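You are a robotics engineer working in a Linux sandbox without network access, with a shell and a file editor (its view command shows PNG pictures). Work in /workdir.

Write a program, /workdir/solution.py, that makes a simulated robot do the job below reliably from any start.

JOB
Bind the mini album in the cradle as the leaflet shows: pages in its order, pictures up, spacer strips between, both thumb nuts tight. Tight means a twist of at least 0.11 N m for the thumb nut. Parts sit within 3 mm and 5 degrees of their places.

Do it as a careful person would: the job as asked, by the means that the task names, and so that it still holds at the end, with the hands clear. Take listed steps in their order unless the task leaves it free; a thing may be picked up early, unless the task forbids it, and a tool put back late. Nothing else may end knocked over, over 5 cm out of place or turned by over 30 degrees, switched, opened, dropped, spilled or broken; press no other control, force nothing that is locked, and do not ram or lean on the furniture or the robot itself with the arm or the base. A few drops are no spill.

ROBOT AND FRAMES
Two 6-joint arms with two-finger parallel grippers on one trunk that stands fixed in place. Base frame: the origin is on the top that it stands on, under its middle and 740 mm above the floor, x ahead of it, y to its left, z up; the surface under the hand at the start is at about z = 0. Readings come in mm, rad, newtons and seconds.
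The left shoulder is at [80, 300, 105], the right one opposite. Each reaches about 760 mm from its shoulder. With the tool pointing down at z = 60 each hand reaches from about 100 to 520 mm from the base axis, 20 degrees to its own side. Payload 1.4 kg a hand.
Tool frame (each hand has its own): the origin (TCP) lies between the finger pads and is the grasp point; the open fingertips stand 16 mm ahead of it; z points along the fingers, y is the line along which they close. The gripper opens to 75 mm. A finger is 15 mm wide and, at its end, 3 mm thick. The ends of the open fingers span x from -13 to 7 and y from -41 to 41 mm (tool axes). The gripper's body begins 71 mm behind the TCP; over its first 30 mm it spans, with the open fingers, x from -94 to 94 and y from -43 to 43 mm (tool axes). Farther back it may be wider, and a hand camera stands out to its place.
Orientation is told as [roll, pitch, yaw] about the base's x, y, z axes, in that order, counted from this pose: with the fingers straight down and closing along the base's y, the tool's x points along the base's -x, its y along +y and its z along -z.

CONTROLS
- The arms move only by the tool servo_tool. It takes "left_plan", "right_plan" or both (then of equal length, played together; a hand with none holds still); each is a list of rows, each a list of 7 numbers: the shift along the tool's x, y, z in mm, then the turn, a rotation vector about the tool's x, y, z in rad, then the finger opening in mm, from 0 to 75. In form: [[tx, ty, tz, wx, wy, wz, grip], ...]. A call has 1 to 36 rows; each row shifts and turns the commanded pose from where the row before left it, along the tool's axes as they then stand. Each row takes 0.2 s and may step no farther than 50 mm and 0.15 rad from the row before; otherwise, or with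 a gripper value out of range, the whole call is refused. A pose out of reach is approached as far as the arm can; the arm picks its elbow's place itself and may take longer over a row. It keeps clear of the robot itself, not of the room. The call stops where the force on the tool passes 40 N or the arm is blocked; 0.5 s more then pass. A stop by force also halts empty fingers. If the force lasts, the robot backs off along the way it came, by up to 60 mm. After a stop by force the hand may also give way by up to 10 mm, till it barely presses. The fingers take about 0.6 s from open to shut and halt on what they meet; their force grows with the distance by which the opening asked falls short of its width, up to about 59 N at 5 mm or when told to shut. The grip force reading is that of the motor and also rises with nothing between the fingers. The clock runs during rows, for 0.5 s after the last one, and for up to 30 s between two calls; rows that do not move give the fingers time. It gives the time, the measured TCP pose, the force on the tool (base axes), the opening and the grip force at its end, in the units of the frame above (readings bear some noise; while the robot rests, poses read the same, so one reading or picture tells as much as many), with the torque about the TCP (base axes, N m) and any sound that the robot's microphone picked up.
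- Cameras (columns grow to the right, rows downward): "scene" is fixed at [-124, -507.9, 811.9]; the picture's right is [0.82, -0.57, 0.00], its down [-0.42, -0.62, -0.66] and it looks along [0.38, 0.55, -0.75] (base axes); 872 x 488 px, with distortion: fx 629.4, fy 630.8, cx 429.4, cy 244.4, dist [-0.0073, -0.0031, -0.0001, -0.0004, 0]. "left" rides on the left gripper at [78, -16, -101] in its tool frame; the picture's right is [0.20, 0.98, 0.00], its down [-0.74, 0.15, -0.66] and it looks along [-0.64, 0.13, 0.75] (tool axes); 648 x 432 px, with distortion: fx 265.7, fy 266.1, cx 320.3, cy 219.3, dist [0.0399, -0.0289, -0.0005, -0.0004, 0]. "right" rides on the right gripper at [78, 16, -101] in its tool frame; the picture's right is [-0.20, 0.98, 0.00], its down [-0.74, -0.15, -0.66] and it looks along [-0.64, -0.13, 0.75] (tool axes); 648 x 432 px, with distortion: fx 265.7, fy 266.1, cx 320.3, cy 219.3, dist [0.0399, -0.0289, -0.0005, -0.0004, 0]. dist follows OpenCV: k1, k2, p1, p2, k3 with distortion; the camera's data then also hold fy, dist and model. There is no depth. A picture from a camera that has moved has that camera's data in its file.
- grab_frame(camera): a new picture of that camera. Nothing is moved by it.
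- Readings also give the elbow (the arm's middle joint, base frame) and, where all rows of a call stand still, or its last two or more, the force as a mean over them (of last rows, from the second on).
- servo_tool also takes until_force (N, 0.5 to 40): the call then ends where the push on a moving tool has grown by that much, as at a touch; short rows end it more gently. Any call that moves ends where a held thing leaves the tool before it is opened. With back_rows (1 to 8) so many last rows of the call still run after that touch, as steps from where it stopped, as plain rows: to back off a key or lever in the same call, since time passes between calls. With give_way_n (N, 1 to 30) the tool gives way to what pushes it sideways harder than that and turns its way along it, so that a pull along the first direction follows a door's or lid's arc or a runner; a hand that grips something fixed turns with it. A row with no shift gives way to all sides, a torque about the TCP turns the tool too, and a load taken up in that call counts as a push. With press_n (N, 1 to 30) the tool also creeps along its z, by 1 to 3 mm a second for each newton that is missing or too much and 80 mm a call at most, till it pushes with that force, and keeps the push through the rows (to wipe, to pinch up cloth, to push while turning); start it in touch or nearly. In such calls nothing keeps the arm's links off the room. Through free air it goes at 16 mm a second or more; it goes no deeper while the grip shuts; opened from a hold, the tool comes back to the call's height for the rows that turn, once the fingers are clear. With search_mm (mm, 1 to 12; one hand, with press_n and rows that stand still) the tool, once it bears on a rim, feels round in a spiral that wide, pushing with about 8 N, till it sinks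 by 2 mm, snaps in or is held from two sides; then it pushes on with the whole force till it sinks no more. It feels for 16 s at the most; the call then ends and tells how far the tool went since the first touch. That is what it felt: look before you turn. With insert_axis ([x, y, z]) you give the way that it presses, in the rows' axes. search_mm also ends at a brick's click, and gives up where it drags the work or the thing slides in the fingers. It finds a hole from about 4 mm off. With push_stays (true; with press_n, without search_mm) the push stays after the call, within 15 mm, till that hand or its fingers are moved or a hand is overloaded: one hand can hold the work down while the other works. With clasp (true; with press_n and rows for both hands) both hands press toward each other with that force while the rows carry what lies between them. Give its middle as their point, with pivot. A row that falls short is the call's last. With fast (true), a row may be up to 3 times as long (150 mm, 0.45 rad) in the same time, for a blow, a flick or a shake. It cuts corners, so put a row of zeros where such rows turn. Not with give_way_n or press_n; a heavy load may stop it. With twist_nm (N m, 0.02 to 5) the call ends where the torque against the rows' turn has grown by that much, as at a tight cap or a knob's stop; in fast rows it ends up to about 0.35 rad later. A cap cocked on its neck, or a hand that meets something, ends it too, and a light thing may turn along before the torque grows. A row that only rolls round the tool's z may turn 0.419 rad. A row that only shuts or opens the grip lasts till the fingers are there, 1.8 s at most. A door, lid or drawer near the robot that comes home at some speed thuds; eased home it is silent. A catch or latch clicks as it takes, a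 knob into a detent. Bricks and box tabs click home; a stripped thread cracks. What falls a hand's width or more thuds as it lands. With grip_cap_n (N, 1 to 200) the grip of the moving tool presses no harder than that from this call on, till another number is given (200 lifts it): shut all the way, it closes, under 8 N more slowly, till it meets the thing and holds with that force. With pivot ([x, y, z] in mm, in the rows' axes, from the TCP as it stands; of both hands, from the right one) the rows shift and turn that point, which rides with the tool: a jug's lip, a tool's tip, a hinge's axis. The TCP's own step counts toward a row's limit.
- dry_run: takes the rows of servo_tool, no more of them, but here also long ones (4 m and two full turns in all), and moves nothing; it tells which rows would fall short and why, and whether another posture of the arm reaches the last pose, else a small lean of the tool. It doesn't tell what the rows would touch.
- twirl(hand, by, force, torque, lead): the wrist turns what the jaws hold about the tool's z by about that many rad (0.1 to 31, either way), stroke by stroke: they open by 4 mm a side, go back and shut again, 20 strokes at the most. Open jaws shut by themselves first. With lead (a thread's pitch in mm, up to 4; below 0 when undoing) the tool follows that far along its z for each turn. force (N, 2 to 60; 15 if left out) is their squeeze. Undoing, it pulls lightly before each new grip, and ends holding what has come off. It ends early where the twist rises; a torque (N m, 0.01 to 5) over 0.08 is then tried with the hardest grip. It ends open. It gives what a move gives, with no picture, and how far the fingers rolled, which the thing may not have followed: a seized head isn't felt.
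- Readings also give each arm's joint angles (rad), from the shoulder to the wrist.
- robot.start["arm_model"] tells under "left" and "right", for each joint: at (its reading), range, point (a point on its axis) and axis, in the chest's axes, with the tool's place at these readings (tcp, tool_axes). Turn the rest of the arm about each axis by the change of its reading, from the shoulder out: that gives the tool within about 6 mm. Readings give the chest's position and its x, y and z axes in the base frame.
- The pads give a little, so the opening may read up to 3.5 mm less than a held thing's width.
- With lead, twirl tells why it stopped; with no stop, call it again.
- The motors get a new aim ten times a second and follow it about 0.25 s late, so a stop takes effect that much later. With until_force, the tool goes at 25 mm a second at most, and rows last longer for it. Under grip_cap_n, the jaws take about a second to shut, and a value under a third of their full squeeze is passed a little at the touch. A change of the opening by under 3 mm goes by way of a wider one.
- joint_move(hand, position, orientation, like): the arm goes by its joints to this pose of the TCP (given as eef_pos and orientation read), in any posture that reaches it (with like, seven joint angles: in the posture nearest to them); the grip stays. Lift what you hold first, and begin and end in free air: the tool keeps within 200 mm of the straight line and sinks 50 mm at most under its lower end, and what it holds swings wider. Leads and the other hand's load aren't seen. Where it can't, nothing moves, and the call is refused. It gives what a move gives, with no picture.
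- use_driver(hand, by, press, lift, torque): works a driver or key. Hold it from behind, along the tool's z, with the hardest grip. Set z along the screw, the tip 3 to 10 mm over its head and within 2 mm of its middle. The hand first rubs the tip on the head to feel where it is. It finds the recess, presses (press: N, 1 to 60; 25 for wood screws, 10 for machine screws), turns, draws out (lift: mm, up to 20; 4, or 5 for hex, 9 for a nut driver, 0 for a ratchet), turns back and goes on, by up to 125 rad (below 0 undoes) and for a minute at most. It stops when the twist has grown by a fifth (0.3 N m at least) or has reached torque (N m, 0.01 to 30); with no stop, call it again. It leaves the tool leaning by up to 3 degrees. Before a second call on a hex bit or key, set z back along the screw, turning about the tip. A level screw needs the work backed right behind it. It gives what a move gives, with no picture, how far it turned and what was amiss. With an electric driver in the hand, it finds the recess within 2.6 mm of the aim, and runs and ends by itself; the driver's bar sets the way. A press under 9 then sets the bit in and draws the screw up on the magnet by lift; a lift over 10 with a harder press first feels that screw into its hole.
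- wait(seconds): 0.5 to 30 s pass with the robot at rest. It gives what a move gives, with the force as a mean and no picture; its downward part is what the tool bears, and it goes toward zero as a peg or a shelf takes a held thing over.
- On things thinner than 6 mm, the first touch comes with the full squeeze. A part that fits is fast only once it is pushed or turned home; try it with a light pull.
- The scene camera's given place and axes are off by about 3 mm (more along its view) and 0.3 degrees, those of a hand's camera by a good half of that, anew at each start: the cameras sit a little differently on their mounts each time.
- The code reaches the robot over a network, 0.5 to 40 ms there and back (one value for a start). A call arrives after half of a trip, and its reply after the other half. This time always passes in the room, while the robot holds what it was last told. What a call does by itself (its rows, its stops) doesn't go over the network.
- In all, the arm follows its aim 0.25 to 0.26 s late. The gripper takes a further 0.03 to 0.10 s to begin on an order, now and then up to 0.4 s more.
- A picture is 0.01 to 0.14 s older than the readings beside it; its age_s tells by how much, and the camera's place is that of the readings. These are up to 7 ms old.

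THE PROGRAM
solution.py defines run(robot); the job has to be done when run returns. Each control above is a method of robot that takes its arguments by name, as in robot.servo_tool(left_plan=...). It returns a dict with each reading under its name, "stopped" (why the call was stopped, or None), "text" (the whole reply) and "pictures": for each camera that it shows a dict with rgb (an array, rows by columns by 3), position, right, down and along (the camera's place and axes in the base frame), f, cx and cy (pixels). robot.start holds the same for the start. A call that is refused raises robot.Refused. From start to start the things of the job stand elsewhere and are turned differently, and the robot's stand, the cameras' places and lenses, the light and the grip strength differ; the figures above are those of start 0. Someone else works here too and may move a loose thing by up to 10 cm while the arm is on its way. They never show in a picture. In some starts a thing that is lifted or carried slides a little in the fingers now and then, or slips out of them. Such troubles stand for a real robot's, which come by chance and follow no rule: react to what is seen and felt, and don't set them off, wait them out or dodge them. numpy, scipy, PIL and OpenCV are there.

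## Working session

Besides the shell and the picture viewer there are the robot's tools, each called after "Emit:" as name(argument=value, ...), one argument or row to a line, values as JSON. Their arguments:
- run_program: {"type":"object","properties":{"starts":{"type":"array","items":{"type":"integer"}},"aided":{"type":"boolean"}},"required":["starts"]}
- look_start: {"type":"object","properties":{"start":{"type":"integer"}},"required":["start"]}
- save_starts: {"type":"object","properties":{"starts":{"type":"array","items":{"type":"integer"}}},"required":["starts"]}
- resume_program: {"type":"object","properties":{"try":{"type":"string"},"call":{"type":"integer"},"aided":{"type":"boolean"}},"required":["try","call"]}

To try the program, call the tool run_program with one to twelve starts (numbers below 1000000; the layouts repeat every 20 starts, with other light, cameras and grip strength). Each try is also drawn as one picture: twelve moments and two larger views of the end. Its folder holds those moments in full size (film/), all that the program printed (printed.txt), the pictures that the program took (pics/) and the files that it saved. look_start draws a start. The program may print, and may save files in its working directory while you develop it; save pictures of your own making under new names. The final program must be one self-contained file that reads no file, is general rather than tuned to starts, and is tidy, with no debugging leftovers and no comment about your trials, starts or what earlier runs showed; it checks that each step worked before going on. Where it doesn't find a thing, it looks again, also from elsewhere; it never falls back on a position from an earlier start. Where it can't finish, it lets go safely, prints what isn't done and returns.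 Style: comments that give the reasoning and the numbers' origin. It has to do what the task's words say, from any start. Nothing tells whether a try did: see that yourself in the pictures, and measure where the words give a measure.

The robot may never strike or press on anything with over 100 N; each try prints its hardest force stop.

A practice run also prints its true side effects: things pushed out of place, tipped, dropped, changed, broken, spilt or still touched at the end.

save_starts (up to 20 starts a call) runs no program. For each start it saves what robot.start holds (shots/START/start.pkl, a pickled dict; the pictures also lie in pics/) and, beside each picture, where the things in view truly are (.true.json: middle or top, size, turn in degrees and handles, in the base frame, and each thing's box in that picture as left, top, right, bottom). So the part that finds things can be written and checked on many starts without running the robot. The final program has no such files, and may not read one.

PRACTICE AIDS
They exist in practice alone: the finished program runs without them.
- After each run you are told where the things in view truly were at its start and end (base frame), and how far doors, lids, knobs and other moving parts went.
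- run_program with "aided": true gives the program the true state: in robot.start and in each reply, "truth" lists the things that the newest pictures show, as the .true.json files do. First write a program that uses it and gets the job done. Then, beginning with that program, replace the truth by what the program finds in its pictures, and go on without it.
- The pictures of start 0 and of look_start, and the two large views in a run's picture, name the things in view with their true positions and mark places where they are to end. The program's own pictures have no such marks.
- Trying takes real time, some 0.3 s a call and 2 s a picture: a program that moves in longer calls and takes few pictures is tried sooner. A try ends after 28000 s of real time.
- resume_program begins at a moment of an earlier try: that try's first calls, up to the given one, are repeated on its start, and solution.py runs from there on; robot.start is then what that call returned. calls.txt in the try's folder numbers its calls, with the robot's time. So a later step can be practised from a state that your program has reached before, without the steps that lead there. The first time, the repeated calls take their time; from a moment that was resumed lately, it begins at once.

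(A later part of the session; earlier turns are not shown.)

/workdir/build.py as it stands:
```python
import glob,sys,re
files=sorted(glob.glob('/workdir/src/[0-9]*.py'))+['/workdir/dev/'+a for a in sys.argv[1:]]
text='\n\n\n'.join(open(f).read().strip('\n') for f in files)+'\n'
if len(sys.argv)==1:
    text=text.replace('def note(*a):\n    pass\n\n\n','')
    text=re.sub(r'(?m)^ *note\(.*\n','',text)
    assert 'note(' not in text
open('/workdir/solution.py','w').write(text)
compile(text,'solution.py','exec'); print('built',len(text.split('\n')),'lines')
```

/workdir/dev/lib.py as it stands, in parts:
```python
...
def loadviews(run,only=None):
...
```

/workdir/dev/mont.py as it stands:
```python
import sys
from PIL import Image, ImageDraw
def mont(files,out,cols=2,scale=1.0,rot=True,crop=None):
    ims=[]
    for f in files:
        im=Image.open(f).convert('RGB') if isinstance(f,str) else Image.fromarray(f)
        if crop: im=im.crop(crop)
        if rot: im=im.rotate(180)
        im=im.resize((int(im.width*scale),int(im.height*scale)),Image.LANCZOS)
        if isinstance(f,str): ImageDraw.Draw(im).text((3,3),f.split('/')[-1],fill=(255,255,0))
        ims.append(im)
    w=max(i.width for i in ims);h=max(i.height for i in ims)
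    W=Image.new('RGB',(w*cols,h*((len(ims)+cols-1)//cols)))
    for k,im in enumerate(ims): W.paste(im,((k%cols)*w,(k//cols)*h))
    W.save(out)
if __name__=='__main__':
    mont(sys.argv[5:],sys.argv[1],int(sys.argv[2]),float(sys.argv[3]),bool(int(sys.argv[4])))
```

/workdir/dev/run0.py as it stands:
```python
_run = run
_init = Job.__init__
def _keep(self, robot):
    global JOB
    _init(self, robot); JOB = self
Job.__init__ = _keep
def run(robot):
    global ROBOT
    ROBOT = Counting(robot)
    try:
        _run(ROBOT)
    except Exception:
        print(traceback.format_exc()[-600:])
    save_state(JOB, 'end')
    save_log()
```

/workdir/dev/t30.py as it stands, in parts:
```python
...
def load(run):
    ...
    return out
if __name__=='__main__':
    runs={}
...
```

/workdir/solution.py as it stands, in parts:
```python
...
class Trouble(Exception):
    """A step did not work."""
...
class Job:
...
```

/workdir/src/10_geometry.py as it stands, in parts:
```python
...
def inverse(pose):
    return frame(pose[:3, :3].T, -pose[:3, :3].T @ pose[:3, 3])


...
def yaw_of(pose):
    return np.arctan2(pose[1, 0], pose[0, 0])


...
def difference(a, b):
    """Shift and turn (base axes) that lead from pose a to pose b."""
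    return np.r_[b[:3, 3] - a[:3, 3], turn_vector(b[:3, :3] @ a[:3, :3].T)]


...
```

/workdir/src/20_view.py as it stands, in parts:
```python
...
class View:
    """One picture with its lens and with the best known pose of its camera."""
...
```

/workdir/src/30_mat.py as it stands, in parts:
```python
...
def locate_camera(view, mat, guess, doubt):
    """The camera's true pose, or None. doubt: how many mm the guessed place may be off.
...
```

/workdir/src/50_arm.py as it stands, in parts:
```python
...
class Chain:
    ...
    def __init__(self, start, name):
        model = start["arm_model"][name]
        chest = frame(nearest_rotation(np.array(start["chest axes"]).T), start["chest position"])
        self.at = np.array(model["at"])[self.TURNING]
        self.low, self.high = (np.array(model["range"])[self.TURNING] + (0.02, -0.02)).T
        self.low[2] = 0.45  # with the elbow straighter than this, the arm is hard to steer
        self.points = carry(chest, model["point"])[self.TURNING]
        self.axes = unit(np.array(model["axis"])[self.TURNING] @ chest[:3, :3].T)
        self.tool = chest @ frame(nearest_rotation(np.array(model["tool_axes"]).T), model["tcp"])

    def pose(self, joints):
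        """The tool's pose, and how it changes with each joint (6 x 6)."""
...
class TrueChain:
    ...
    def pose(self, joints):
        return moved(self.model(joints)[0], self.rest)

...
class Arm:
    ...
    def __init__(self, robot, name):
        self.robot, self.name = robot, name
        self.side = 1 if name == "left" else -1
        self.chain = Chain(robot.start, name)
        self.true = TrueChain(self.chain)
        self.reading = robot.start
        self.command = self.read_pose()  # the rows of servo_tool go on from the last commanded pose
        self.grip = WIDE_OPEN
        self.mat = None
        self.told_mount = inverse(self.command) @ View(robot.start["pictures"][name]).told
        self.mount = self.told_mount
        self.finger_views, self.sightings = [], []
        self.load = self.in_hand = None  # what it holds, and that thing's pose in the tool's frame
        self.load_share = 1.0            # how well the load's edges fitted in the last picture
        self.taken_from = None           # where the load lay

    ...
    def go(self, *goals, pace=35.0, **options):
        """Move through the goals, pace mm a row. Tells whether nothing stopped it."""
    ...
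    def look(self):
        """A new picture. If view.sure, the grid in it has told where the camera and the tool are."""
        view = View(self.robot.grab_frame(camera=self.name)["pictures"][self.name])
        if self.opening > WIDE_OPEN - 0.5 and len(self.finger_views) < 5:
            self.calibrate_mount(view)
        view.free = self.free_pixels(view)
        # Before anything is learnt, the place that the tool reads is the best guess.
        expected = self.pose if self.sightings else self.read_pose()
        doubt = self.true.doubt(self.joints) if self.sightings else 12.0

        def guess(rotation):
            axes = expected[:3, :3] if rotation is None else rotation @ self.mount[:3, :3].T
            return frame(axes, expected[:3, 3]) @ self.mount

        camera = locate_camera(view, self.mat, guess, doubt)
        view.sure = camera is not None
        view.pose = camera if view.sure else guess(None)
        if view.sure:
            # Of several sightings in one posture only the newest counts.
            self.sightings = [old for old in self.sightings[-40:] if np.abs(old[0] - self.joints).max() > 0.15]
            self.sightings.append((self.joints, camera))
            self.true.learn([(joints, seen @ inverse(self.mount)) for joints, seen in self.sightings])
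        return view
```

View /workdir/runs/053_start201/film.png

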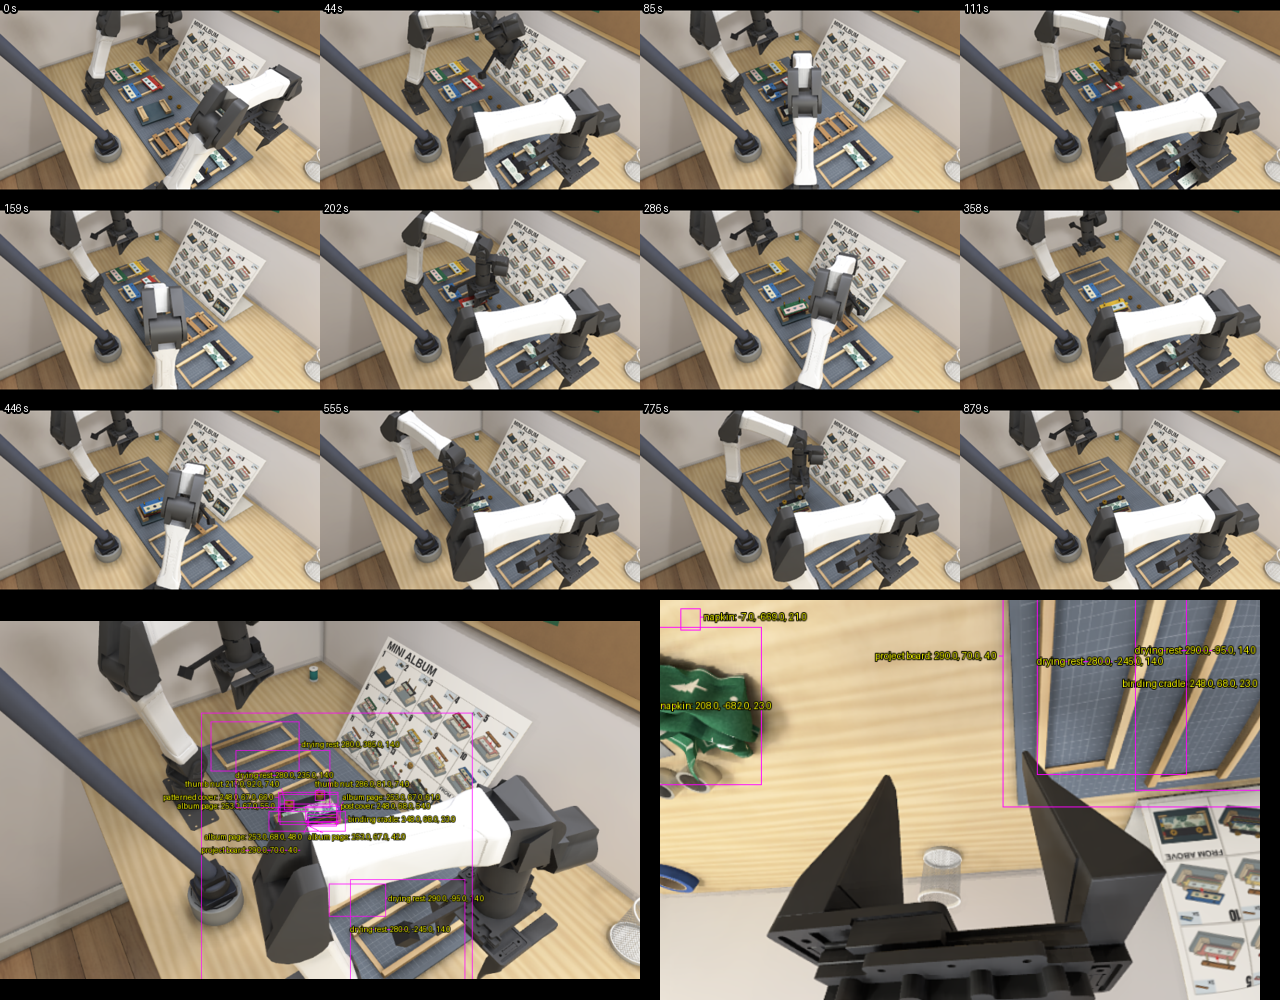

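```bash
cd /workdir; cat runs/053_start201/pics/006_right.json | head -c 700; echo; cat > dev/layers.py <<'E'
"""python dev/layers.py RUN out.png start... : one row a try, one tile for each picture taken right after a part was let go, and the last picture."""
import sys,glob,json,cv2,numpy as np
from PIL import Image
run,out,starts=sys.argv[1],sys.argv[2],sys.argv[3:]
rows=[]
for s in starts:
    d=f'/workdir/runs/{run}_start{s}'
    calls=[l.split() for l in open(d+'/calls.txt') if l.strip()]
    kinds={int(c[0]):c[3] for c in calls}
    tiles=[]
    for n,k in kinds.items():
        if k=='grab_frame' and all(kinds.get(n-i)=='servo_tool' for i in(1,2,3)) and n>25:
            f=glob.glob(f'{d}/pics/{n+1:03d}_*.png') if False else glob.glob(f'{d}/pics/{n+OFF:03d}_*.png') if (OFF:=int(__import__("os").environ.get("OFF",0))) is not None else []
            if not f: continue
            j=json.load(open(f[0][:-3]+'json'))
            if not 190<j['position'][2]<232: continue
            im=np.array(Image.open(f[0]).convert('RGB'))[::-1,::-1]
            t=cv2.resize(im[170:400,215:445],(118,118),interpolation=cv2.INTER_AREA)
            cv2.putText(t,str(n),(2,114),0,.35,(255,255,0),1)
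            tiles.append(t)
    print(s,len(tiles))
    tiles=tiles[:15]+[np.zeros((118,118,3),np.uint8)]*(15-len(tiles))
    r=np.hstack(tiles); cv2.putText(r,s,(2,14),0,.5,(0,255,0),2); rows.append(r)
Image.fromarray(np.vstack(rows)).save(out)
E
ls runs/053_start201/pics | grep png | sed -n 1,16p | tr '\n' ' '; sed -n 1,30p runs/053_start201/calls.txt | tr '\n' ';'
```

```text
{"position": [270.1, -335.6, 231.3], "right": [-0.9633, 0.2675, 0.021], "down": [0.2135, 0.7165, 0.6641], "along": [0.1626, 0.6442, -0.7474], "f": 265.7, "cx": 320.3, "cy": 219.3, "fy": 266.1, "dist": [0.0399, -0.0289, -0.0005, -0.0004, 0], "model": "radial", "age_s": 0.041}
000_left.png 000_right.png 000_scene.png 001_left.png 002_left.png 003_right.png 006_right.png 008_right.png 010_right.png 014_left.png 017_left.png 019_left.png 022_left.png 024_left.png 029_right.png 032_right.png 1 0.2 s grab_frame;2 0.8 s grab_frame;3 1.6 s grab_frame;4 5.5 s servo_tool;5 5.5 s grab_frame;6 7.6 s servo_tool;7 7.6 s grab_frame;8 10.2 s servo_tool;9 10.3 s grab_frame;10 14.9 s servo_tool;11 18.6 s servo_tool;12 18.6 s grab_frame;13 20.8 s servo_tool;14 20.8 s grab_frame;15 23.3 s servo_tool;16 23.3 s grab_frame;17 44.1 s servo_tool;18 44.1 s grab_frame;19 45.7 s servo_tool;20 45.8 s grab_frame;21 49.0 s servo_tool;22 49.1 s dry_run;23 53.0 s servo_tool;24 53.0 s grab_frame;25 57.3 s servo_tool;26 57.4 s grab_frame;27 58.7 s servo_tool;28 58.8 s grab_frame;29 60.1 s servo_tool;30 61.4 s servo_tool;
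```

```bash
cd /workdir; cat > dev/layers.py <<'E'
"""python dev/layers.py RUN out.png start... : one row a try, one tile for each picture taken right after a part was let go."""
import sys,glob,json,cv2,numpy as np
from PIL import Image
def grabs(d):
    calls=[l.split() for l in open(d+'/calls.txt') if l.strip()]
    kinds={int(c[0]):c[3] for c in calls}; clock={int(c[0]):float(c[1]) for c in calls}
    pics=sorted((f for f in glob.glob(d+'/pics/*.png') if '/000_' not in f),key=lambda f:int(f.split('/')[-1].split('_')[0]))
    ns=[n for n,k in kinds.items() if k=='grab_frame']
    assert len(ns)==len(pics),(len(ns),len(pics))
    return kinds,clock,dict(zip(ns,pics))
if __name__=='__main__':
    run,out,starts=sys.argv[1],sys.argv[2],sys.argv[3:]
    rows=[]; N=13; S=118
    for s in starts:
        kinds,clock,pics=grabs(f'/workdir/runs/{run}_start{s}')
        tiles=[]
        for n,f in pics.items():
            if n>25 and all(kinds.get(n-i)=='servo_tool' for i in(1,2,3)):
                j=json.load(open(f[:-3]+'json'))
                if not 195<j['position'][2]<232: continue
                im=np.array(Image.open(f).convert('RGB'))[::-1,::-1]
                t=cv2.resize(im[170:420,205:455],(S,S),interpolation=cv2.INTER_AREA)
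                cv2.putText(t,str(n),(2,S-4),0,.35,(255,255,0),1)
                tiles.append(t)
        print(s,len(tiles))
        if len(tiles)>N: tiles=tiles[:N-1]+tiles[-1:]
        r=np.hstack(tiles+[np.zeros((S,S,3),np.uint8)]*(N-len(tiles))); cv2.putText(r,s,(2,14),0,.5,(0,255,0),2); rows.append(r)
    Image.fromarray(np.vstack(rows)).save(out)
E
python dev/layers.py 053 /tmp/l.png $(seq 200 211)
```

```text
200 23
201 23
202 16
203 18
204 16
205 23
206 20
207 25
208 16
209 19
210 17
211 17
```

View /tmp/l.png

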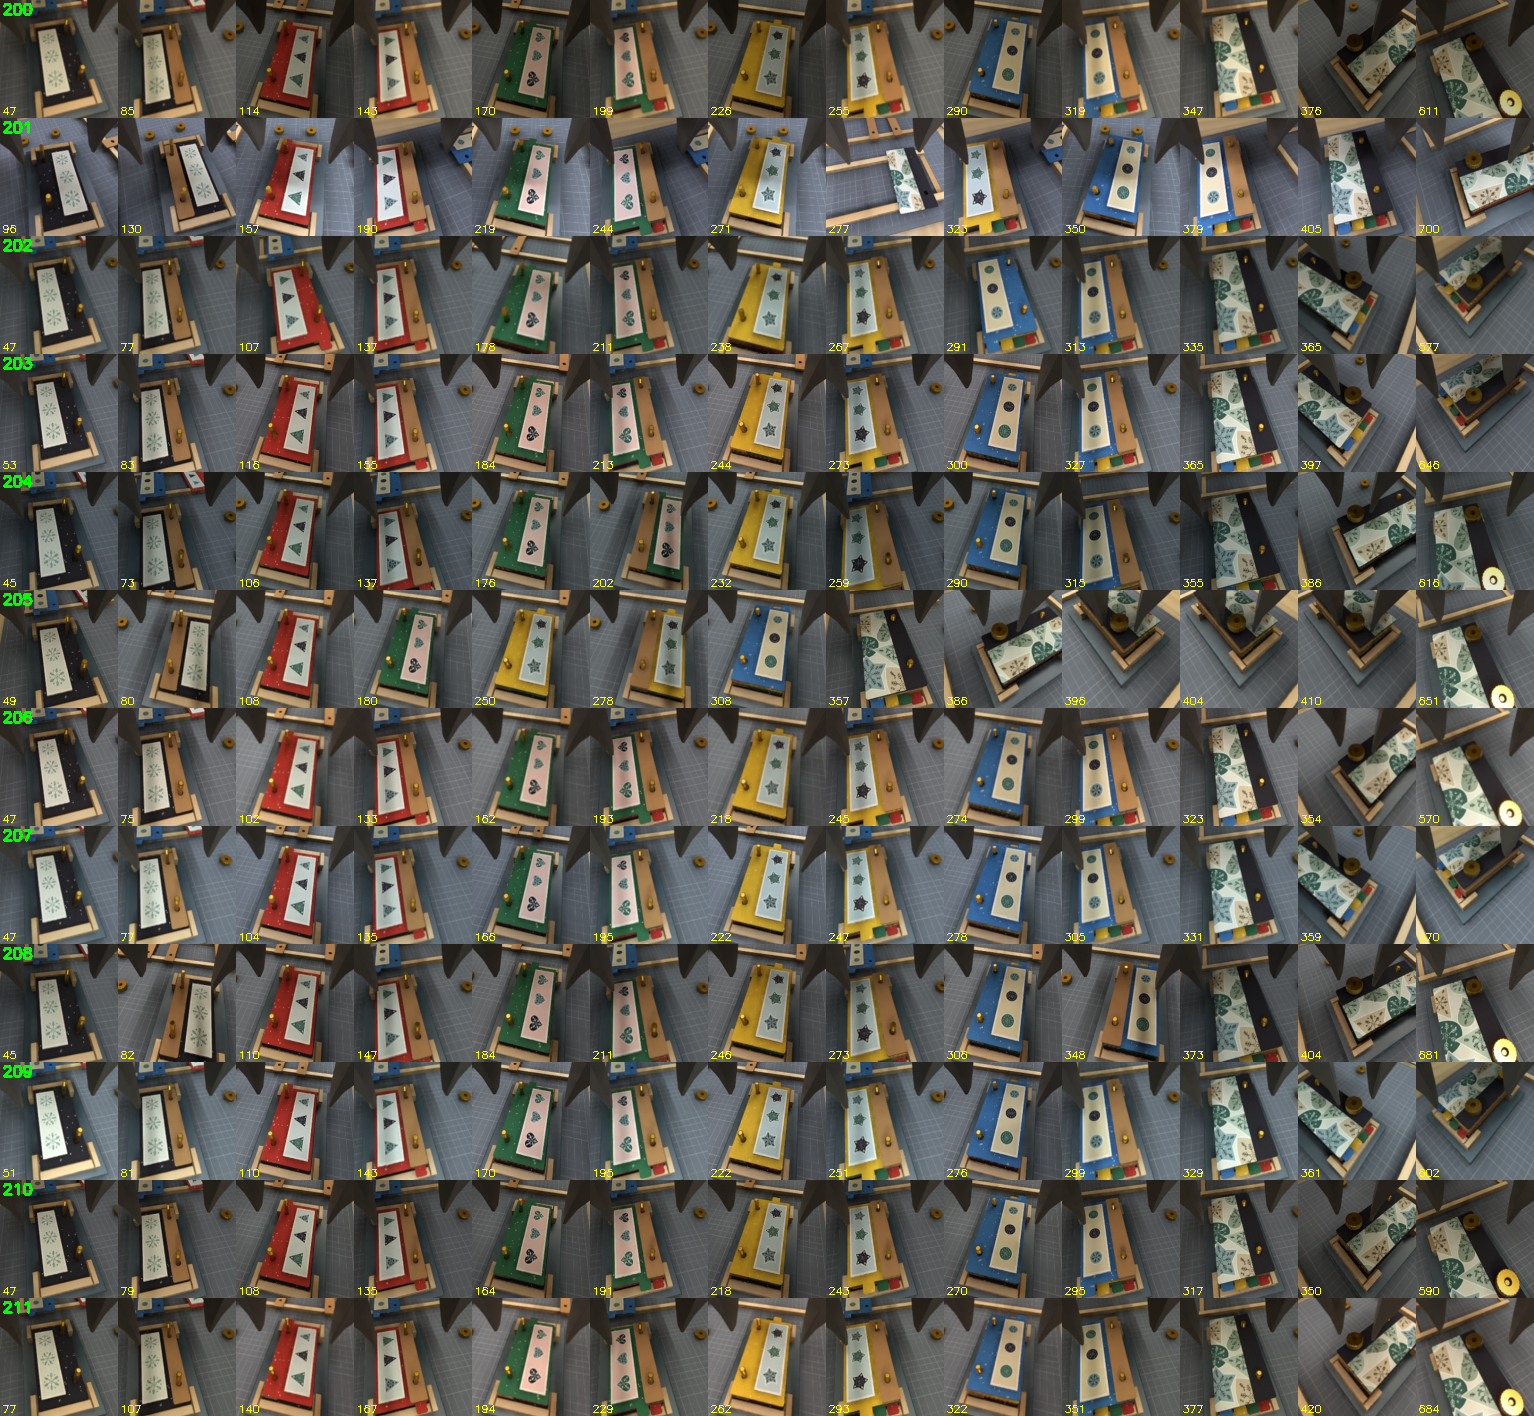

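```bash
cd /workdir; export PYTHONPATH=$PYTHONPATH:/workdir/dev; cat > /tmp/a2.py <<'E'
from layers import *
kinds,clock,pics=grabs('/workdir/runs/053_start205')
tiles=[]
for n,f in pics.items():
    if 108<n<357 and all(kinds.get(n-i)=='servo_tool' for i in(1,2,3)):
        j=json.load(open(f[:-3]+'json')); 
        if not 195<j['position'][2]<232:
            print(205,n,j['position'])
            t=cv2.resize(np.array(Image.open(f).convert('RGB'))[::-1,::-1],(324,216)); cv2.putText(t,f'205 c{n}',(2,210),0,.5,(255,255,0),1); tiles.append(t)
tiles=(tiles+[tiles[0]*0]*4)[:4]
for s,(a,b) in ((201,(33,66)),(211,(33,78))):
    kinds,clock,pics=grabs(f'/workdir/runs/053_start{s}')
    ns=[n for n in pics if a<=n<=b]
    for n in ns:
        j=json.load(open(pics[n][:-3]+'json')); print(s,n,clock[n],pics[n].split('/')[-1],j['position'])
    for n in [ns[int(i)] for i in np.linspace(0,len(ns)-1,8)]:
        t=cv2.resize(np.array(Image.open(pics[n]).convert('RGB'))[::-1,::-1][110:400,110:545],(324,216)); cv2.putText(t,f'{s} c{n}',(2,210),0,.5,(255,255,0),1); tiles.append(t)
Image.fromarray(np.vstack([np.hstack(tiles[i:i+4]) for i in range(0,len(tiles),4)])).save('/tmp/a2.png')
E
python /tmp/a2.py
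```

```text
205 151 [304.9, -37.0, 189.8]
205 221 [304.8, -32.2, 190.6]
205 331 [303.9, -34.0, 191.9]
201 33 66.1 040_right.png [171.0, 35.9, 182.2]
201 35 67.9 042_right.png [178.0, 99.8, 160.2]
201 37 69.2 044_right.png [176.0, 99.9, 153.6]
201 39 70.7 046_right.png [176.0, 101.3, 154.3]
201 41 72.0 049_right.png [175.9, 101.1, 153.9]
201 43 73.3 051_right.png [175.0, 100.9, 148.0]
201 45 74.6 053_right.png [174.9, 100.9, 147.5]
201 47 76.6 055_right.png [170.4, 101.4, 147.0]
201 49 78.6 058_right.png [172.0, 102.0, 149.6]
201 51 80.2 060_right.png [172.6, 102.1, 150.0]
201 53 81.7 062_right.png [174.5, 101.0, 150.9]
201 55 83.0 064_right.png [173.0, 99.9, 148.9]
201 57 84.6 067_right.png [172.9, 101.1, 151.1]
201 59 85.9 069_right.png [172.3, 100.9, 149.8]
201 61 87.5 071_right.png [171.6, 101.2, 150.7]
201 63 88.8 073_right.png [170.6, 100.4, 144.4]
201 65 90.9 076_right.png [166.6, 102.2, 144.0]
211 34 68.1 042_left.png [165.6, 186.6, 229.4]
211 36 69.5 044_left.png [166.3, 69.4, 230.9]
211 38 72.1 046_left.png [346.3, 322.8, 230.6]
211 40 73.6 049_left.png [354.1, 192.1, 228.5]
211 42 75.2 051_left.png [355.2, 77.9, 221.4]
211 44 96.8 054_left.png [255.1, -95.3, 258.1]
211 46 98.5 056_left.png [260.5, 28.1, 267.9]
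211 50 107.2 061_right.png [200.2, -369.3, 203.0]
211 52 110.7 064_right.png [201.4, -368.4, 134.1]
211 54 112.1 066_right.png [201.3, -369.7, 129.8]
211 57 114.8 069_right.png [200.9, -369.4, 147.3]
211 59 119.7 072_right.png [138.7, -48.6, 175.9]
211 61 121.5 074_right.png [200.7, -49.3, 152.8]
211 63 123.1 076_right.png [201.0, -47.9, 147.8]
211 65 124.5 078_right.png [201.4, -48.5, 147.0]
211 67 126.1 081_right.png [202.0, -49.6, 146.2]
211 69 127.6 083_right.png [202.9, -49.5, 147.6]
211 71 129.0 085_right.png [202.7, -49.4, 139.7]
211 73 130.1 087_right.png [203.4, -49.8, 138.8]
211 77 134.5 092_right.png [207.5, -50.4, 211.7]
```

View /tmp/a2.png

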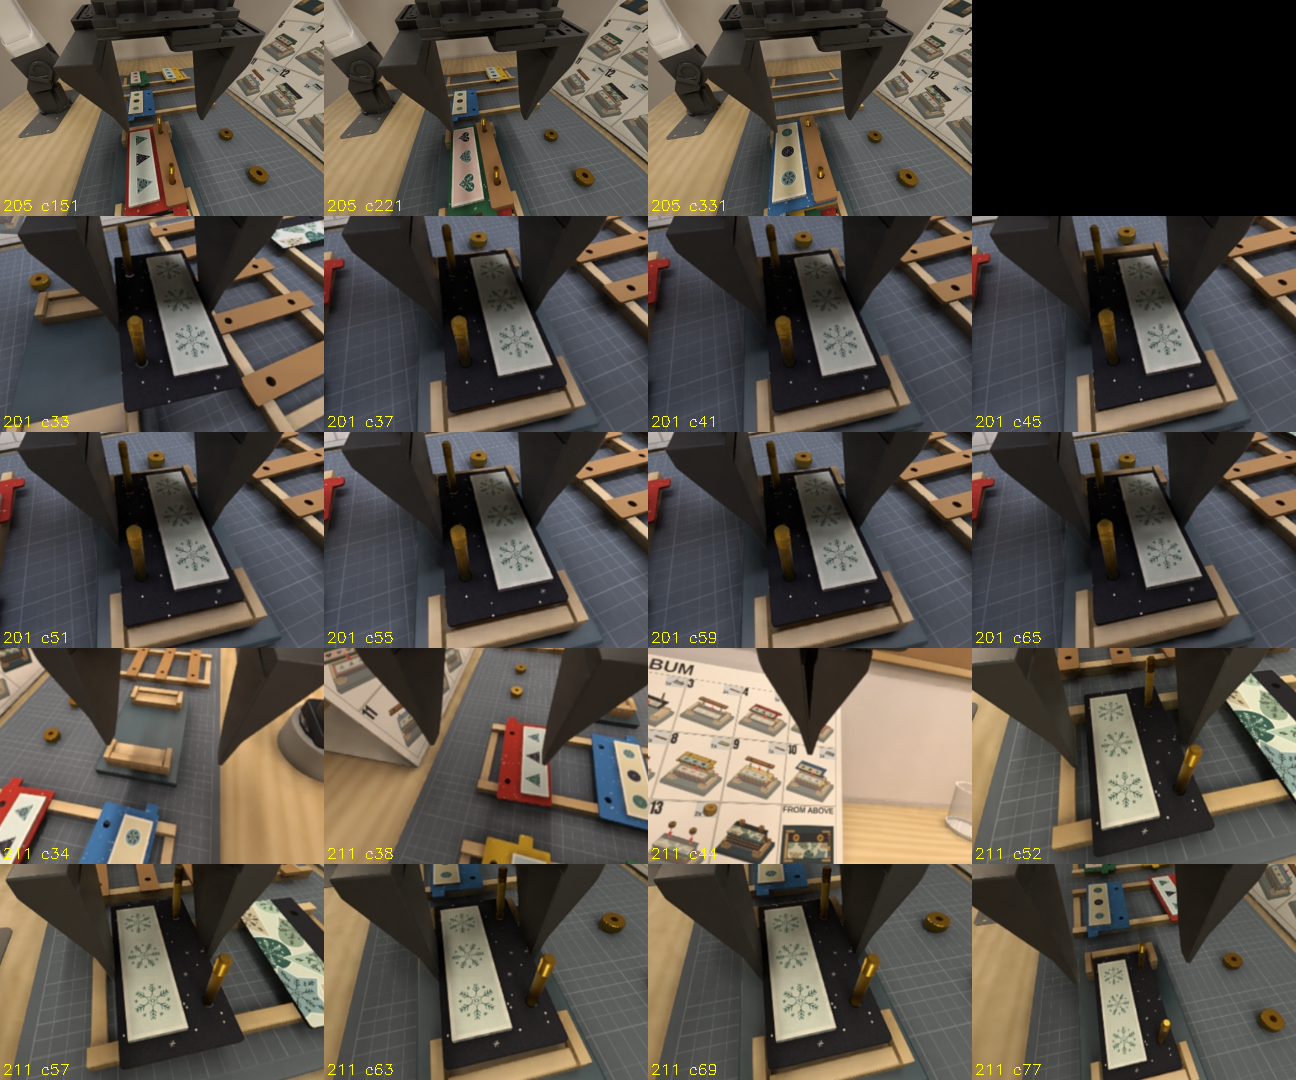

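```bash
cd /workdir; cp solution.py dev/keep/final_053.py; mkdir -p dev/keep/src_053; cp src/*.py dev/keep/src_053/; cat > dev/early.py <<'E'
_p2 = Job.persist
def _early(self, step, part):
    if len(self.album.parts) >= 1: raise Trouble('enough')
    _p2(self, step, part)
Job.persist = _early
E
python build.py hooks.py early.py run0.py
```

```text
built 1994 lines
```

Emit:
run_program(
  starts=[201,211],
  aided=true,
)

```text
start 201: the program ran to its end; ended at 81 s after 51 calls; force stops 0; side effects: none; picture: runs/054_start201/film.png
truly, at the start (base frame, mm): binding cradle middle [248.0, 68.0, 23.0], turned 171.0 degrees; post cover middle [225.0, -245.0, 42.0], turned -90.0 degrees; spacer strip middle [182.0, -95.0, 22.0], turned -89.0 degrees; album page middle [335.0, 231.0, 23.0], turned -87.0 degrees; spacer strip middle [236.0, -95.0, 22.0], turned -92.0 degrees; album page middle [225.0, 381.0, 23.0], turned -89.0 degrees; spacer strip middle [290.0, -95.0, 22.0], turned -90.0 degrees; album page middle [335.0, 381.0, 23.0], turned -91.0 degrees; spacer strip middle [344.0, -95.0, 22.0], turned -88.0 degrees; album page middle [225.0, 231.0, 23.0], turned -93.0 degrees; spacer strip middle [398.0, -95.0, 22.0], turned -91.0 degrees; patterned cover middle [335.0, -245.0, 22.0], turned -92.0 degrees; thumb nut middle [360.0, 105.0, 14.0], turned 90.0 degrees; thumb nut middle [360.0, 35.0, 14.0], turned 90.0 degrees; drying rest middle [280.0, -245.0, 14.0], turned -90.0 degrees; drying rest middle [280.0, 235.0, 14.0], turned -90.0 degrees
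truly, at the end (base frame, mm): binding cradle middle [248.0, 68.0, 23.0], turned 171.0 degrees; post cover middle [247.0, 68.0, 54.0], turned -9.0 degrees; spacer strip middle [182.0, -95.0, 22.0], turned -89.0 degrees; album page middle [335.0, 231.0, 23.0], turned -87.0 degrees; spacer strip middle [236.0, -95.0, 22.0], turned -92.0 degrees; album page middle [225.0, 381.0, 23.0], turned -89.0 degrees; spacer strip middle [290.0, -95.0, 22.0], turned -90.0 degrees; album page middle [335.0, 381.0, 23.0], turned -91.0 degrees; spacer strip middle [344.0, -95.0, 22.0], turned -88.0 degrees; album page middle [225.0, 231.0, 23.0], turned -93.0 degrees; spacer strip middle [398.0, -95.0, 22.0], turned -91.0 degrees; patterned cover middle [335.0, -245.0, 22.0], turned -92.0 degrees; thumb nut middle [360.0, 105.0, 14.0], turned 90.0 degrees; thumb nut middle [360.0, 35.0, 14.0], turned 90.0 degrees; drying rest middle [280.0, 385.0, 14.0], turned -90.0 degrees; drying rest middle [280.0, -245.0, 14.0], turned -90.0 degrees
Stopped: enough.
Not done: patterned cover, red page, yellow page, green page, blue page, spacer strip, spacer strip, spacer strip, spacer strip, spacer strip, thumb nut, thumb nut.

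start 211: the program ran to its end; ended at 140 s after 87 calls; force stops 0; side effects: none; picture: runs/054_start211/film.png
truly, at the start (base frame, mm): binding cradle middle [230.0, 20.0, 23.0], turned -90.0 degrees; post cover middle [225.0, -295.0, 42.0], turned -90.0 degrees; spacer strip middle [182.0, -145.0, 22.0], turned -89.0 degrees; album page middle [335.0, 181.0, 23.0], turned -87.0 degrees; spacer strip middle [236.0, -145.0, 22.0], turned -92.0 degrees; album page middle [225.0, 331.0, 23.0], turned -89.0 degrees; spacer strip middle [290.0, -145.0, 22.0], turned -90.0 degrees; album page middle [335.0, 331.0, 23.0], turned -91.0 degrees; spacer strip middle [344.0, -145.0, 22.0], turned -88.0 degrees; album page middle [225.0, 181.0, 23.0], turned -93.0 degrees; spacer strip middle [398.0, -145.0, 22.0], turned -91.0 degrees; patterned cover middle [335.0, -295.0, 22.0], turned -92.0 degrees; thumb nut middle [360.0, 55.0, 14.0], turned 90.0 degrees; thumb nut middle [360.0, -15.0, 14.0], turned 90.0 degrees; drying rest middle [280.0, 335.0, 14.0], turned -90.0 degrees; drying rest middle [280.0, -295.0, 14.0], turned -90.0 degrees
truly, at the end (base frame, mm): binding cradle middle [230.0, 20.0, 23.0], turned -90.0 degrees; post cover middle [231.0, 20.0, 54.0], turned -90.0 degrees; spacer strip middle [182.0, -145.0, 22.0], turned -89.0 degrees; album page middle [335.0, 181.0, 23.0], turned -87.0 degrees; spacer strip middle [236.0, -145.0, 22.0], turned -92.0 degrees; album page middle [225.0, 331.0, 23.0], turned -89.0 degrees; spacer strip middle [290.0, -145.0, 22.0], turned -90.0 degrees; album page middle [335.0, 331.0, 23.0], turned -91.0 degrees; spacer strip middle [344.0, -145.0, 22.0], turned -88.0 degrees;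 album page middle [225.0, 181.0, 23.0], turned -93.0 degrees; spacer strip middle [398.0, -145.0, 22.0], turned -91.0 degrees; patterned cover middle [335.0, -295.0, 22.0], turned -92.0 degrees; thumb nut middle [360.0, 55.0, 14.0], turned 90.0 degrees; thumb nut middle [360.0, -15.0, 14.0], turned 90.0 degrees; drying rest middle [280.0, 335.0, 14.0], turned -90.0 degrees; drying rest middle [280.0, -295.0, 14.0], turned -90.0 degrees
Stopped: enough.
Not done: patterned cover, red page, yellow page, green page, blue page, spacer strip, spacer strip, spacer strip, spacer strip, spacer strip, thumb nut, thumb nut.
```

```bash
cd /workdir; cp dev/keep/final_053.py solution.py; for s in 201 211; do echo == $s; cut -c1-260 runs/054_start$s/notes.txt; done
```

```text
== 201
#8 c16 23s search cradle 0.72 0.74 [-0.2 -0.11 0.41 0.4 0.58 0.31]
#8 c16 23s search post cover 0.89 0.90 [ 0.34 -0.27 1.2 -0.36 -0.78 0.05]
#8 c16 23s search patterned cover 0.91 0.92 [ 0.04 0.02 -0.11 -0.01 0.21 -0.01]
#8 c16 23s search red page 0.96 0.96 [-0.05 0.09 0.34 -0.25 -0.62 -0.02]
#8 c16 23s search yellow page 0.96 0.97 [-0.09 0.07 0.43 0.01 -0.35 -0.01]
#8 c16 23s search green page 0.98 0.99 [ 0.05 0.07 0.24 0.12 0.23 -0.04]
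#8 c16 23s search blue page 0.99 0.99 [-0.03 -0.04 -0.05 -0.29 0.91 0.01]
#8 c16 23s search spacer strip 0.99 0.99 [-0.06 0.08 -0.38 0.26 -0.62 -0.06]
#8 c16 23s search spacer strip 1.00 0.99 [ 0.15 0.13 -0.37 0.29 -0.81 0.09]
#8 c16 23s search spacer strip 0.98 0.99 [-0.22 0.18 -0.43 0.07 0.31 -0.04]
#8 c16 23s search spacer strip 1.00 1.00 [ 0.07 0.12 -0.31 0.15 -0.76 0. ]
#8 c16 23s search spacer strip 0.99 0.98 [ 0.22 0.06 -0.15 -0.06 -2.01 -0.01]
#8 c16 23s search thumb nut 0.97 0.98 [ 0.07 0.06 -0.24 -0. 0. 0. ]
#8 c16 23s search thumb nut 0.97 0.97 [ 0.08 -0.03 -0.25 -0. 0. -0. ]
#8 c16 23s found [('post cover', [228.0, -245.0, 20.0]), ('patterned cover', [338.0, -244.0, 20.0]), ('red page', [335.0, 236.0, 20.0]), ('yellow page', [334.0, 386.0, 20.0]), ('green page', [224.0, 385.0, 20.0]), ('blue page', [225.0, 235.0, 20.0]), ('spacer 
#10 c20 43s ['red page', 'green page', 'yellow page', 'blue page']
#10 c20 43s album option 171.71 0.01
#10 c20 43s album option -8.29 0.01
#10 c20 43s STATE 20 post cover
#10 c22 48s PLAN post cover right 0.01 [-1. 0. 0.]
#11 c24 51s lying post cover True 0.92 346 [-0.18 0.45 0.07 -0. 0.07 -0.06]
#12 c26 56s lying post cover True 0.88 332 [-0.1 0.18 -0.09 0.04 0.01 0.01]
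#12 c26 56s grasp error [ 0.79 -0.52 -5.96] [-0.1 0.2 1.3]
#13 c28 57s lying post cover True 0.85 298 [ 0.04 0. 0.02 0.05 -0.01 0.06]
#13 c28 57s grasp error [ 0.67 -0.66 -0.08] [-1.2 -1.1 1.6]
#13 c29 58s shut 59.40 30.2
#14 c31 60s held post cover True 0.84 266 [-0.17 0.22 -0.14 -0.02 0.04 0.02] 59.40 [-0.8 1. -3.5]
#15 c33 64s held post cover True 0.85 266 [ 0.02 -0.01 -0.09 -0.01 0.02 -0.02] 59.40 [0. 0.6 1.9]
#15 c33 64s cradle 0.78 164 [-0.6 0.07 0.01 0. -0.02 -0.06]
#16 c35 66s held post cover True 0.85 265 [-0.43 -0.03 0.27 0.06 -0.05 -0.01] 59.40 [0.6 0.3 1.8]
#16 c35 66s guide 2.72 [14.02 14.55] False
#17 c37 67s held post cover True 0.90 264 [-0.16 -0.04 0.15 0.07 -0.04 0.01] 59.40 [0.1 0.9 1.7]
#17 c37 67s guide 1.58 [8.38 9. ] False
#18 c39 69s held post cover True 0.88 264 [-0.02 -0.01 0.03 0.02 -0. 0.02] 59.40 [ 0.6 -0.3 1.4]
#18 c39 69s guide 0.34 [8.92 9.57] False
#19 c41 70s held post cover True 0.87 264 [ 0.13 0.05 -0.43 -0.06 -0.25 -0.05] 59.40 [1.5 1.6 1.4]
#19 c41 70s guide 0.32 [1.56 2.62] False
#19 c41 70s lower 0.32 [1.56 2.62] False
#20 c43 71s lower 0.31 [0.06 0.7 ] False
#21 c47 75s seated 0.84 346 [-0.22 -0.02 0.1 -0.28 -0.01 -0.12] 0.27 [0.05 0.15]
#21 c47 75s TRUE ([247.0, 68.0, 54.0], -9.0, 0, [32.0, 76.0]) [248.18 68.06 32.09]
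#21 c51 81s STATE 51 end
== 211
#8 c16 23s search cradle 0.92 0.89 [-0.15 -0.16 -0.26 -0.16 0.25 0.02]
#8 c16 23s search post cover 0.85 0.85 [-0.07 0.17 -0.32 0.02 -0.18 -0.02]
#8 c16 23s search patterned cover 0.96 0.96 [ 0.03 -0. -0.09 0.3 0.15 0.09]
#8 c16 23s search patterned cover 0.73 0.75 [-0.03 0.19 -2.17 0.47 6.21 0.37]
#8 c16 23s search red page 0.98 0.96 [-0.13 0.36 0.72 -0.5 -0.86 -0.08]
#8 c16 23s search yellow page 0.94 0.95 [-0.58 0.37 1.87 0.09 0.13 0.14]
#8 c16 23s search blue page 0.97 0.96 [ 0.01 0.03 0.02 -0.68 1.48 0.1 ]
#8 c16 23s search spacer strip 0.99 0.99 [ 0.03 -0.01 -0.07 -0.12 -1.32 0.02]
#8 c16 23s search spacer strip 0.98 0.99 [ 0.03 0.01 -0.03 -0.04 -0.5 -0.02]
#8 c16 23s search spacer strip 0.98 0.98 [-0.19 0.16 -0.4 0.11 0.91 -0.08]
#8 c16 23s search spacer strip 0.99 0.99 [ 0.01 0.02 -0.02 -0.04 -0.44 -0.04]
#8 c16 23s search spacer strip 0.98 0.99 [-0.02 -0.06 0.24 -0.28 -2.03 -0.11]
#8 c16 23s search thumb nut 0.88 0.90 [ 0.25 -0.26 -0.67 0. 0. -0. ]
#8 c16 23s search thumb nut 0.96 0.96 [ 0.12 -0.08 -0.33 0. -0. -0. ]
#8 c16 23s found [('post cover', [224.0, -295.0, 20.0]), ('patterned cover', [334.0, -295.0, 20.0]), ('red page', [335.0, 185.0, 20.0]), ('yellow page', [335.0, 335.0, 20.0]), ('green page', None), ('blue page', [225.0, 185.0, 20.0]), ('spacer strip', [235.0, 
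#20 c42 70s cradle 0.83 632 [ 0.06 -0. 0.04 -0.05 -0.05 0.05]
#20 c42 70s search post cover 0.86 0.87 [-0.08 0.06 -0.29 -0.04 -0.13 -0.05]
#20 c42 70s search patterned cover 0.92 0.90 [-0.01 0.02 0.08 -0.23 0.38 -0.03]
#20 c42 70s search red page 0.96 0.97 [-0.12 0.03 0.49 0.52 -0.64 0.18]
#20 c42 70s search yellow page 0.94 0.92 [-0.07 0.04 0.24 0. -0.86 0.11]
#20 c42 70s search green page 0.91 0.91 [ 0.03 -0.02 0.11 0.72 0.56 -0.06]
#20 c42 70s search blue page 0.97 0.97 [-0.06 -0.01 0.4 0.68 0.27 0.05]
#20 c42 70s search spacer strip 1.00 0.99 [-0.02 -0.04 0.08 0.03 0.91 0. ]
#20 c42 70s search spacer strip 0.99 0.97 [-0.05 0. -0.01 -0.02 0.49 -0. ]
#20 c42 70s search spacer strip 1.00 1.00 [ 0.05 -0.07 0.17 -0.05 -2.1 0. ]
#20 c42 70s search spacer strip 1.00 1.00 [ 0.03 -0.03 0.07 0.07 -1. 0.02]
#20 c42 70s search spacer strip 0.99 0.99 [ 0.18 0.12 -0.23 0.05 -2.37 0.08]
#20 c42 70s search thumb nut 0.90 0.89 [ 0.08 -0.15 -0.53 -0. 0. -0. ]
#20 c42 70s search thumb nut 0.91 0.92 [ 0.14 -0.14 -0.39 0. 0. -0. ]
#20 c42 70s found [('post cover', [224.0, -295.0, 20.0]), ('patterned cover', [334.0, -295.0, 20.0]), ('red page', [335.0, 185.0, 20.0]), ('yellow page', [335.0, 335.0, 20.0]), ('green page', [225.0, 335.0, 20.0]), ('blue page', [225.0, 185.0, 20.0]), ('spacer
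#22 c46 93s ['red page', 'green page', 'yellow page', 'blue page']
#22 c46 93s album option 89.96 0.01
#22 c46 93s album option -90.04 0.01
#22 c46 93s STATE 46 post cover
#22 c48 98s PLAN post cover right 0.01 [ 1. -0. 0.]
#23 c50 102s lying post cover True 0.91 346 [-0.12 -0.08 -0.01 -0. -0.05 -0.01]
#24 c52 105s lying post cover True 0.88 321 [-0.08 0. -0.01 -0.03 -0.07 0.03]
#24 c52 105s grasp error [-0.05 -0.72 -3.98] [-0.7 -0.9 1.3]
#25 c54 107s lying post cover True 0.90 293 [ 0. -0.01 -0.02 -0. -0.06 -0.03]
#25 c54 107s grasp error [-0.37 -0.69 -0.2 ] [-1. 1.6 1.8]
#25 c55 108s shut 59.10 27.4
#26 c57 110s held post cover True 0.85 266 [-0.29 -0. -0.13 0.16 -0.19 0.03] 59.10 [ 0.1 -0.2 -3.8]
#27 c59 114s held post cover True 0.84 267 [ 0.19 -0. 0.01 0.09 0.13 0. ] 59.10 [1.3 0.6 1.3]
#27 c59 114s cradle 0.95 192 [-0.12 -0.26 0. 0.01 -0. -0.11]
#28 c61 116s held post cover True 0.81 267 [ 0.01 0.01 -0.07 0.1 -0.08 0.01] 59.10 [0.4 1.4 1.8]
#28 c61 116s guide 1.89 [14.54 14.23] False
#29 c63 118s held post cover True 0.83 266 [ 0.03 -0.02 -0.11 0.11 -0.01 -0.01] 59.10 [1.2 2.4 0.5]
#29 c63 118s guide 1.86 [9.74 9.58] False
#30 c65 119s held post cover True 0.85 266 [ 0. -0.01 -0.05 0.1 -0.01 0.01] 59.10 [-0.5 -2.2 -0.5]
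#30 c65 119s guide 1.83 [9.54 9.22] False
#31 c67 121s held post cover True 0.82 267 [-0.19 -0.01 0.14 -0.18 0.22 0.06] 59.10 [1.6 5. 0.7]
#31 c67 121s guide 1.27 [6.61 7.21] False
#32 c69 122s held post cover True 0.85 267 [-0.01 -0. 0.23 -0.1 0.1 -0.02] 59.10 [1.5 4.9 1.3]
#32 c69 122s guide 0.72 [8.52 9.18] False
#33 c71 124s held post cover True 0.85 267 [ 0.17 0.05 -0.2 0.09 -0.27 -0.03] 59.10 [-0.4 -0.1 1.1]
#33 c71 124s guide 0.86 [9.73 9.52] False
#34 c73 125s held post cover True 0.85 267 [ 0.06 -0.01 0.18 0.06 0.2 0.01] 59.10 [-0.5 -1.7 0.1]
#34 c73 125s guide 0.76 [8.01 8.32] False
#35 c75 127s held post cover True 0.85 267 [-0.01 -0.01 -0.05 0. -0.03 0. ] 59.10 [-2. -3.2 -1.2]
#35 c75 127s guide 0.59 [8.03 8.53] False
#36 c77 128s held post cover True 0.83 266 [ 0.13 0.02 -0.31 0.08 -0.37 -0.05] 59.10 [ 1. -0.8 0.9]
#36 c77 128s guide 0.69 [3.22 2.8 ] False
#36 c77 128s lower 0.69 [3.22 2.8 ] False
#37 c79 129s lower 0.68 [0.86 0.48] False
#38 c83 134s seated 0.82 346 [ 0.57 -0.08 -0.09 -0.06 -0.43 0.03] 0.60 [-0.15 -0.02]
#38 c83 134s TRUE ([231.0, 20.0, 54.0], -90.0, 0, [32.0, 76.0]) [229.95 20.1 31.71]
#38 c87 140s STATE 87 end
```

```bash
cd /workdir; export PYTHONPATH=$PYTHONPATH:/workdir/dev; cat dev/t5.py | head -30; cat > /tmp/a3.py <<'E'
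from lib import *
from layers import grabs
import json
from PIL import Image
W=loadviews('054_start201')
mat=W[-1].mat
print('mat',mat[:3,3],np.degrees(yaw_of(mat)))
kinds,clock,pics=grabs('/workdir/runs/053_start201')
V={}
for k,(n,f) in enumerate(pics.items()):
    if n>96: break
    j=json.load(open(f[:-3]+'json')); j['rgb']=np.array(Image.open(f).convert('RGB')); v=View(j); h=f.split('_')[-1][:-4]
    ref=min((w for w in W if w.h==h),key=lambda w:np.linalg.norm(difference(w.told,v.told)*[1,1,1,100,100,100]))
    v.free=ref.free
    g=ref.pose@inverse(ref.told)@v.told
    cam=locate_camera(v,mat,lambda r:g,3.5)
    v.sure=cam is not None; v.pose=cam if v.sure else g; v.n=n; v.h=h; v.mount=ref.mount
    V[n]=v
    print(n,h,v.sure,ref.where,difference(g,v.pose)*[1,1,1,57,57,57])
pickle.dump({n:vars(v) for n,v in V.items()},open('/tmp/v201.pkl','wb'))
E
python /tmp/a3.py
```

```text
from lib import *
import pickle
exec(open('/workdir/dev/hooks.py').read().split("ROBOT = None")[0])
class _U(pickle.Unpickler):
    def persistent_load(self, pid): return None if pid in('@robot','@none') else globals()[pid]
def state(run,c): return _U(open(f'/workdir/runs/{run}/state_{c}.pkl','rb')).load()
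if __name__=='__main__':
    run='032_start20'; job=state(run,313); V=loadviews(run,{135,139,140,142})
    A=job.album; top=A.parts[-1]; print(A.pose, job.mat)
    ims=[]
    for k in (135,139,140,142):
        v=V[k]; print(k,v.eye,v.tool[:3,3]); 
        if k==139: print([ (t['name'],t['centre'],t['yaw'],t['tilt'],t['foot_top_z']) for t in v.truth if 'cover' in t['name'] or 'cradle' in t['name'] or 'nut' in t['name']])
        nut=job.nuts[0]; pn=A.pose@shift(35,19,41); pt=A.place_of(top,32.6)
        items=[(top.edges(carry(inverse(pt),v.eye)),pt),(A.marks(carry(inverse(A.pose),v.eye),35),A.pose),(nut.edges(carry(inverse(pn),v.eye)),pn)]
        im=overlay(v,items,sc=3); ims.append(im); print(im.shape)
    h=max(i.shape[0] for i in ims); w=max(i.shape[1] for i in ims)
    ims=[np.pad(i,((0,h-i.shape[0]),(0,w-i.shape[1]),(0,0))) for i in ims]
    cv2.imwrite('/workdir/pics/t5.png',np.vstack([np.hstack(ims[:2]),np.hstack(ims[2:])])[...,::-1])
mat [290.52  70.13   8.  ] 0.3703599862865595
1 left True find_mat<bind [ 6.67  5.51 -0.52 -0.03 -0.36 -0.01]
2 left True find_mat<bind [ 6.64  5.54 -0.52 -0.03 -0.37 -0.01]
3 right True find_mat<bind [ 0.01  0.    0.01 -0.    0.   -0.  ]
5 right True survey<look_round [-0.02 -0.29 -0.06 -0.01 -0.02 -0.1 ]
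7 right True survey<look_round [ 0.25 -0.34  0.04 -0.01 -0.03 -0.06]
9 right True survey<look_round [ 0.13 -0.04 -0.19 -0.04  0.01 -0.04]
12 left True survey<look_round [ 0.87 -0.49  0.14  0.08  0.16 -0.03]
14 left True survey<look_round [ 0.06 -0.12 -0.15 -0.03 -0.02 -0.  ]
16 left True survey<look_round [-0.04 -0.16  0.01  0.09  0.01 -0.14]
18 left False read_leaflet<bind [0. 0. 0. 0. 0. 0.]
20 left False read_leaflet<bind [0. 0. 0. 0. 0. 0.]
24 right True see_lying<reach_for [-0.64  0.32 -0.46 -0.08  0.01  0.07]
26 right True see_lying<reach_for [-0.36  0.13 -0.04 -0.04 -0.    0.08]
28 right True see_lying<reach_for [-0.13 -0.01 -0.06  0.03 -0.01  0.02]
31 right True see_held<take [ 0.36 -0.3   0.05 -0.   -0.01 -0.08]
33 right True see_held<set_on [ 0.23 -0.08  0.1   0.04 -0.    0.01]
35 right True see_held<thread [ 0.34 -0.23  0.05  0.05  0.04 -0.03]
37 right True see_held<thread [ 0.03  0.05 -0.33  0.    0.04 -0.01]
39 right True see_held<thread [-0.02 -0.33 -0.17  0.05  0.05  0.01]
41 right True see_held<thread [-0.61 -0.06 -0.25  0.02  0.07  0.07]
43 right True see_held<thread [ 0.45 -0.13  0.31  0.09  0.01 -0.07]
45 right True see_held<thread [ 0.45 -0.19  0.45  0.11 -0.01 -0.08]
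47 right True see_held<thread [-0.06  0.66  0.09 -0.08  0.05 -0.01]
49 right True see_held<thread [-1.04  0.8  -0.01 -0.06  0.02  0.11]
51 right True see_held<thread [-2.21  0.8  -0.17 -0.11  0.06  0.23]
53 right True see_held<thread [-2.09  0.73 -0.13 -0.11  0.03  0.17]
55 right True see_held<thread [-0.74  0.71 -0.43 -0.15  0.04  0.06]
57 right True see_held<thread [-0.73  0.34 -0.52 -0.13  0.05  0.03]
59 right True see_held<thread [-0.54  0.31 -0.26 -0.14  0.06 -0.02]
61 right True see_held<thread [-0.69  0.38 -0.49 -0.13  0.05  0.01]
63 right True see_held<thread [ 0.29  0.42  0.29 -0.08  0.01 -0.09]
65 right True see_held<thread [ 0.25  0.8  -0.29 -0.26  0.14 -0.07]
68 right True survey<look_round [ 0.14 -0.02  0.14 -0.09 -0.08  0.03]
70 right True survey<look_round [ 0.38  0.28  0.14 -0.02 -0.05 -0.01]
72 right True survey<look_round [ 0.84 -0.15 -0.15 -0.03 -0.04 -0.07]
75 left True survey<look_round [ 0.11 -0.48  0.39  0.16  0.13 -0.15]
77 left True survey<look_round [ 0.03  0.1  -0.15 -0.01  0.    0.02]
79 left True survey<look_round [-0.07 -0.05 -0.29 -0.05  0.01 -0.03]
82 right True see_held<set_on [ 0.58  0.53  0.45 -0.18  0.05 -0.09]
84 right True see_held<thread [-0.23  0.11  0.14 -0.2  -0.14 -0.02]
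86 right True see_held<thread [-1.55  0.85 -0.24 -0.22 -0.04  0.11]
88 right True see_held<thread [-0.88  0.59 -0.18 -0.18  0.03  0.  ]
90 right True see_held<thread [ 0.27  0.53  0.02 -0.21 -0.02 -0.14]
92 right True see_held<thread [-0.78  0.85 -0.01 -0.21 -0.11 -0.03]
96 right True see_seated<stack [-1.05  0.7   0.03 -0.22  0.01  0.07]
```

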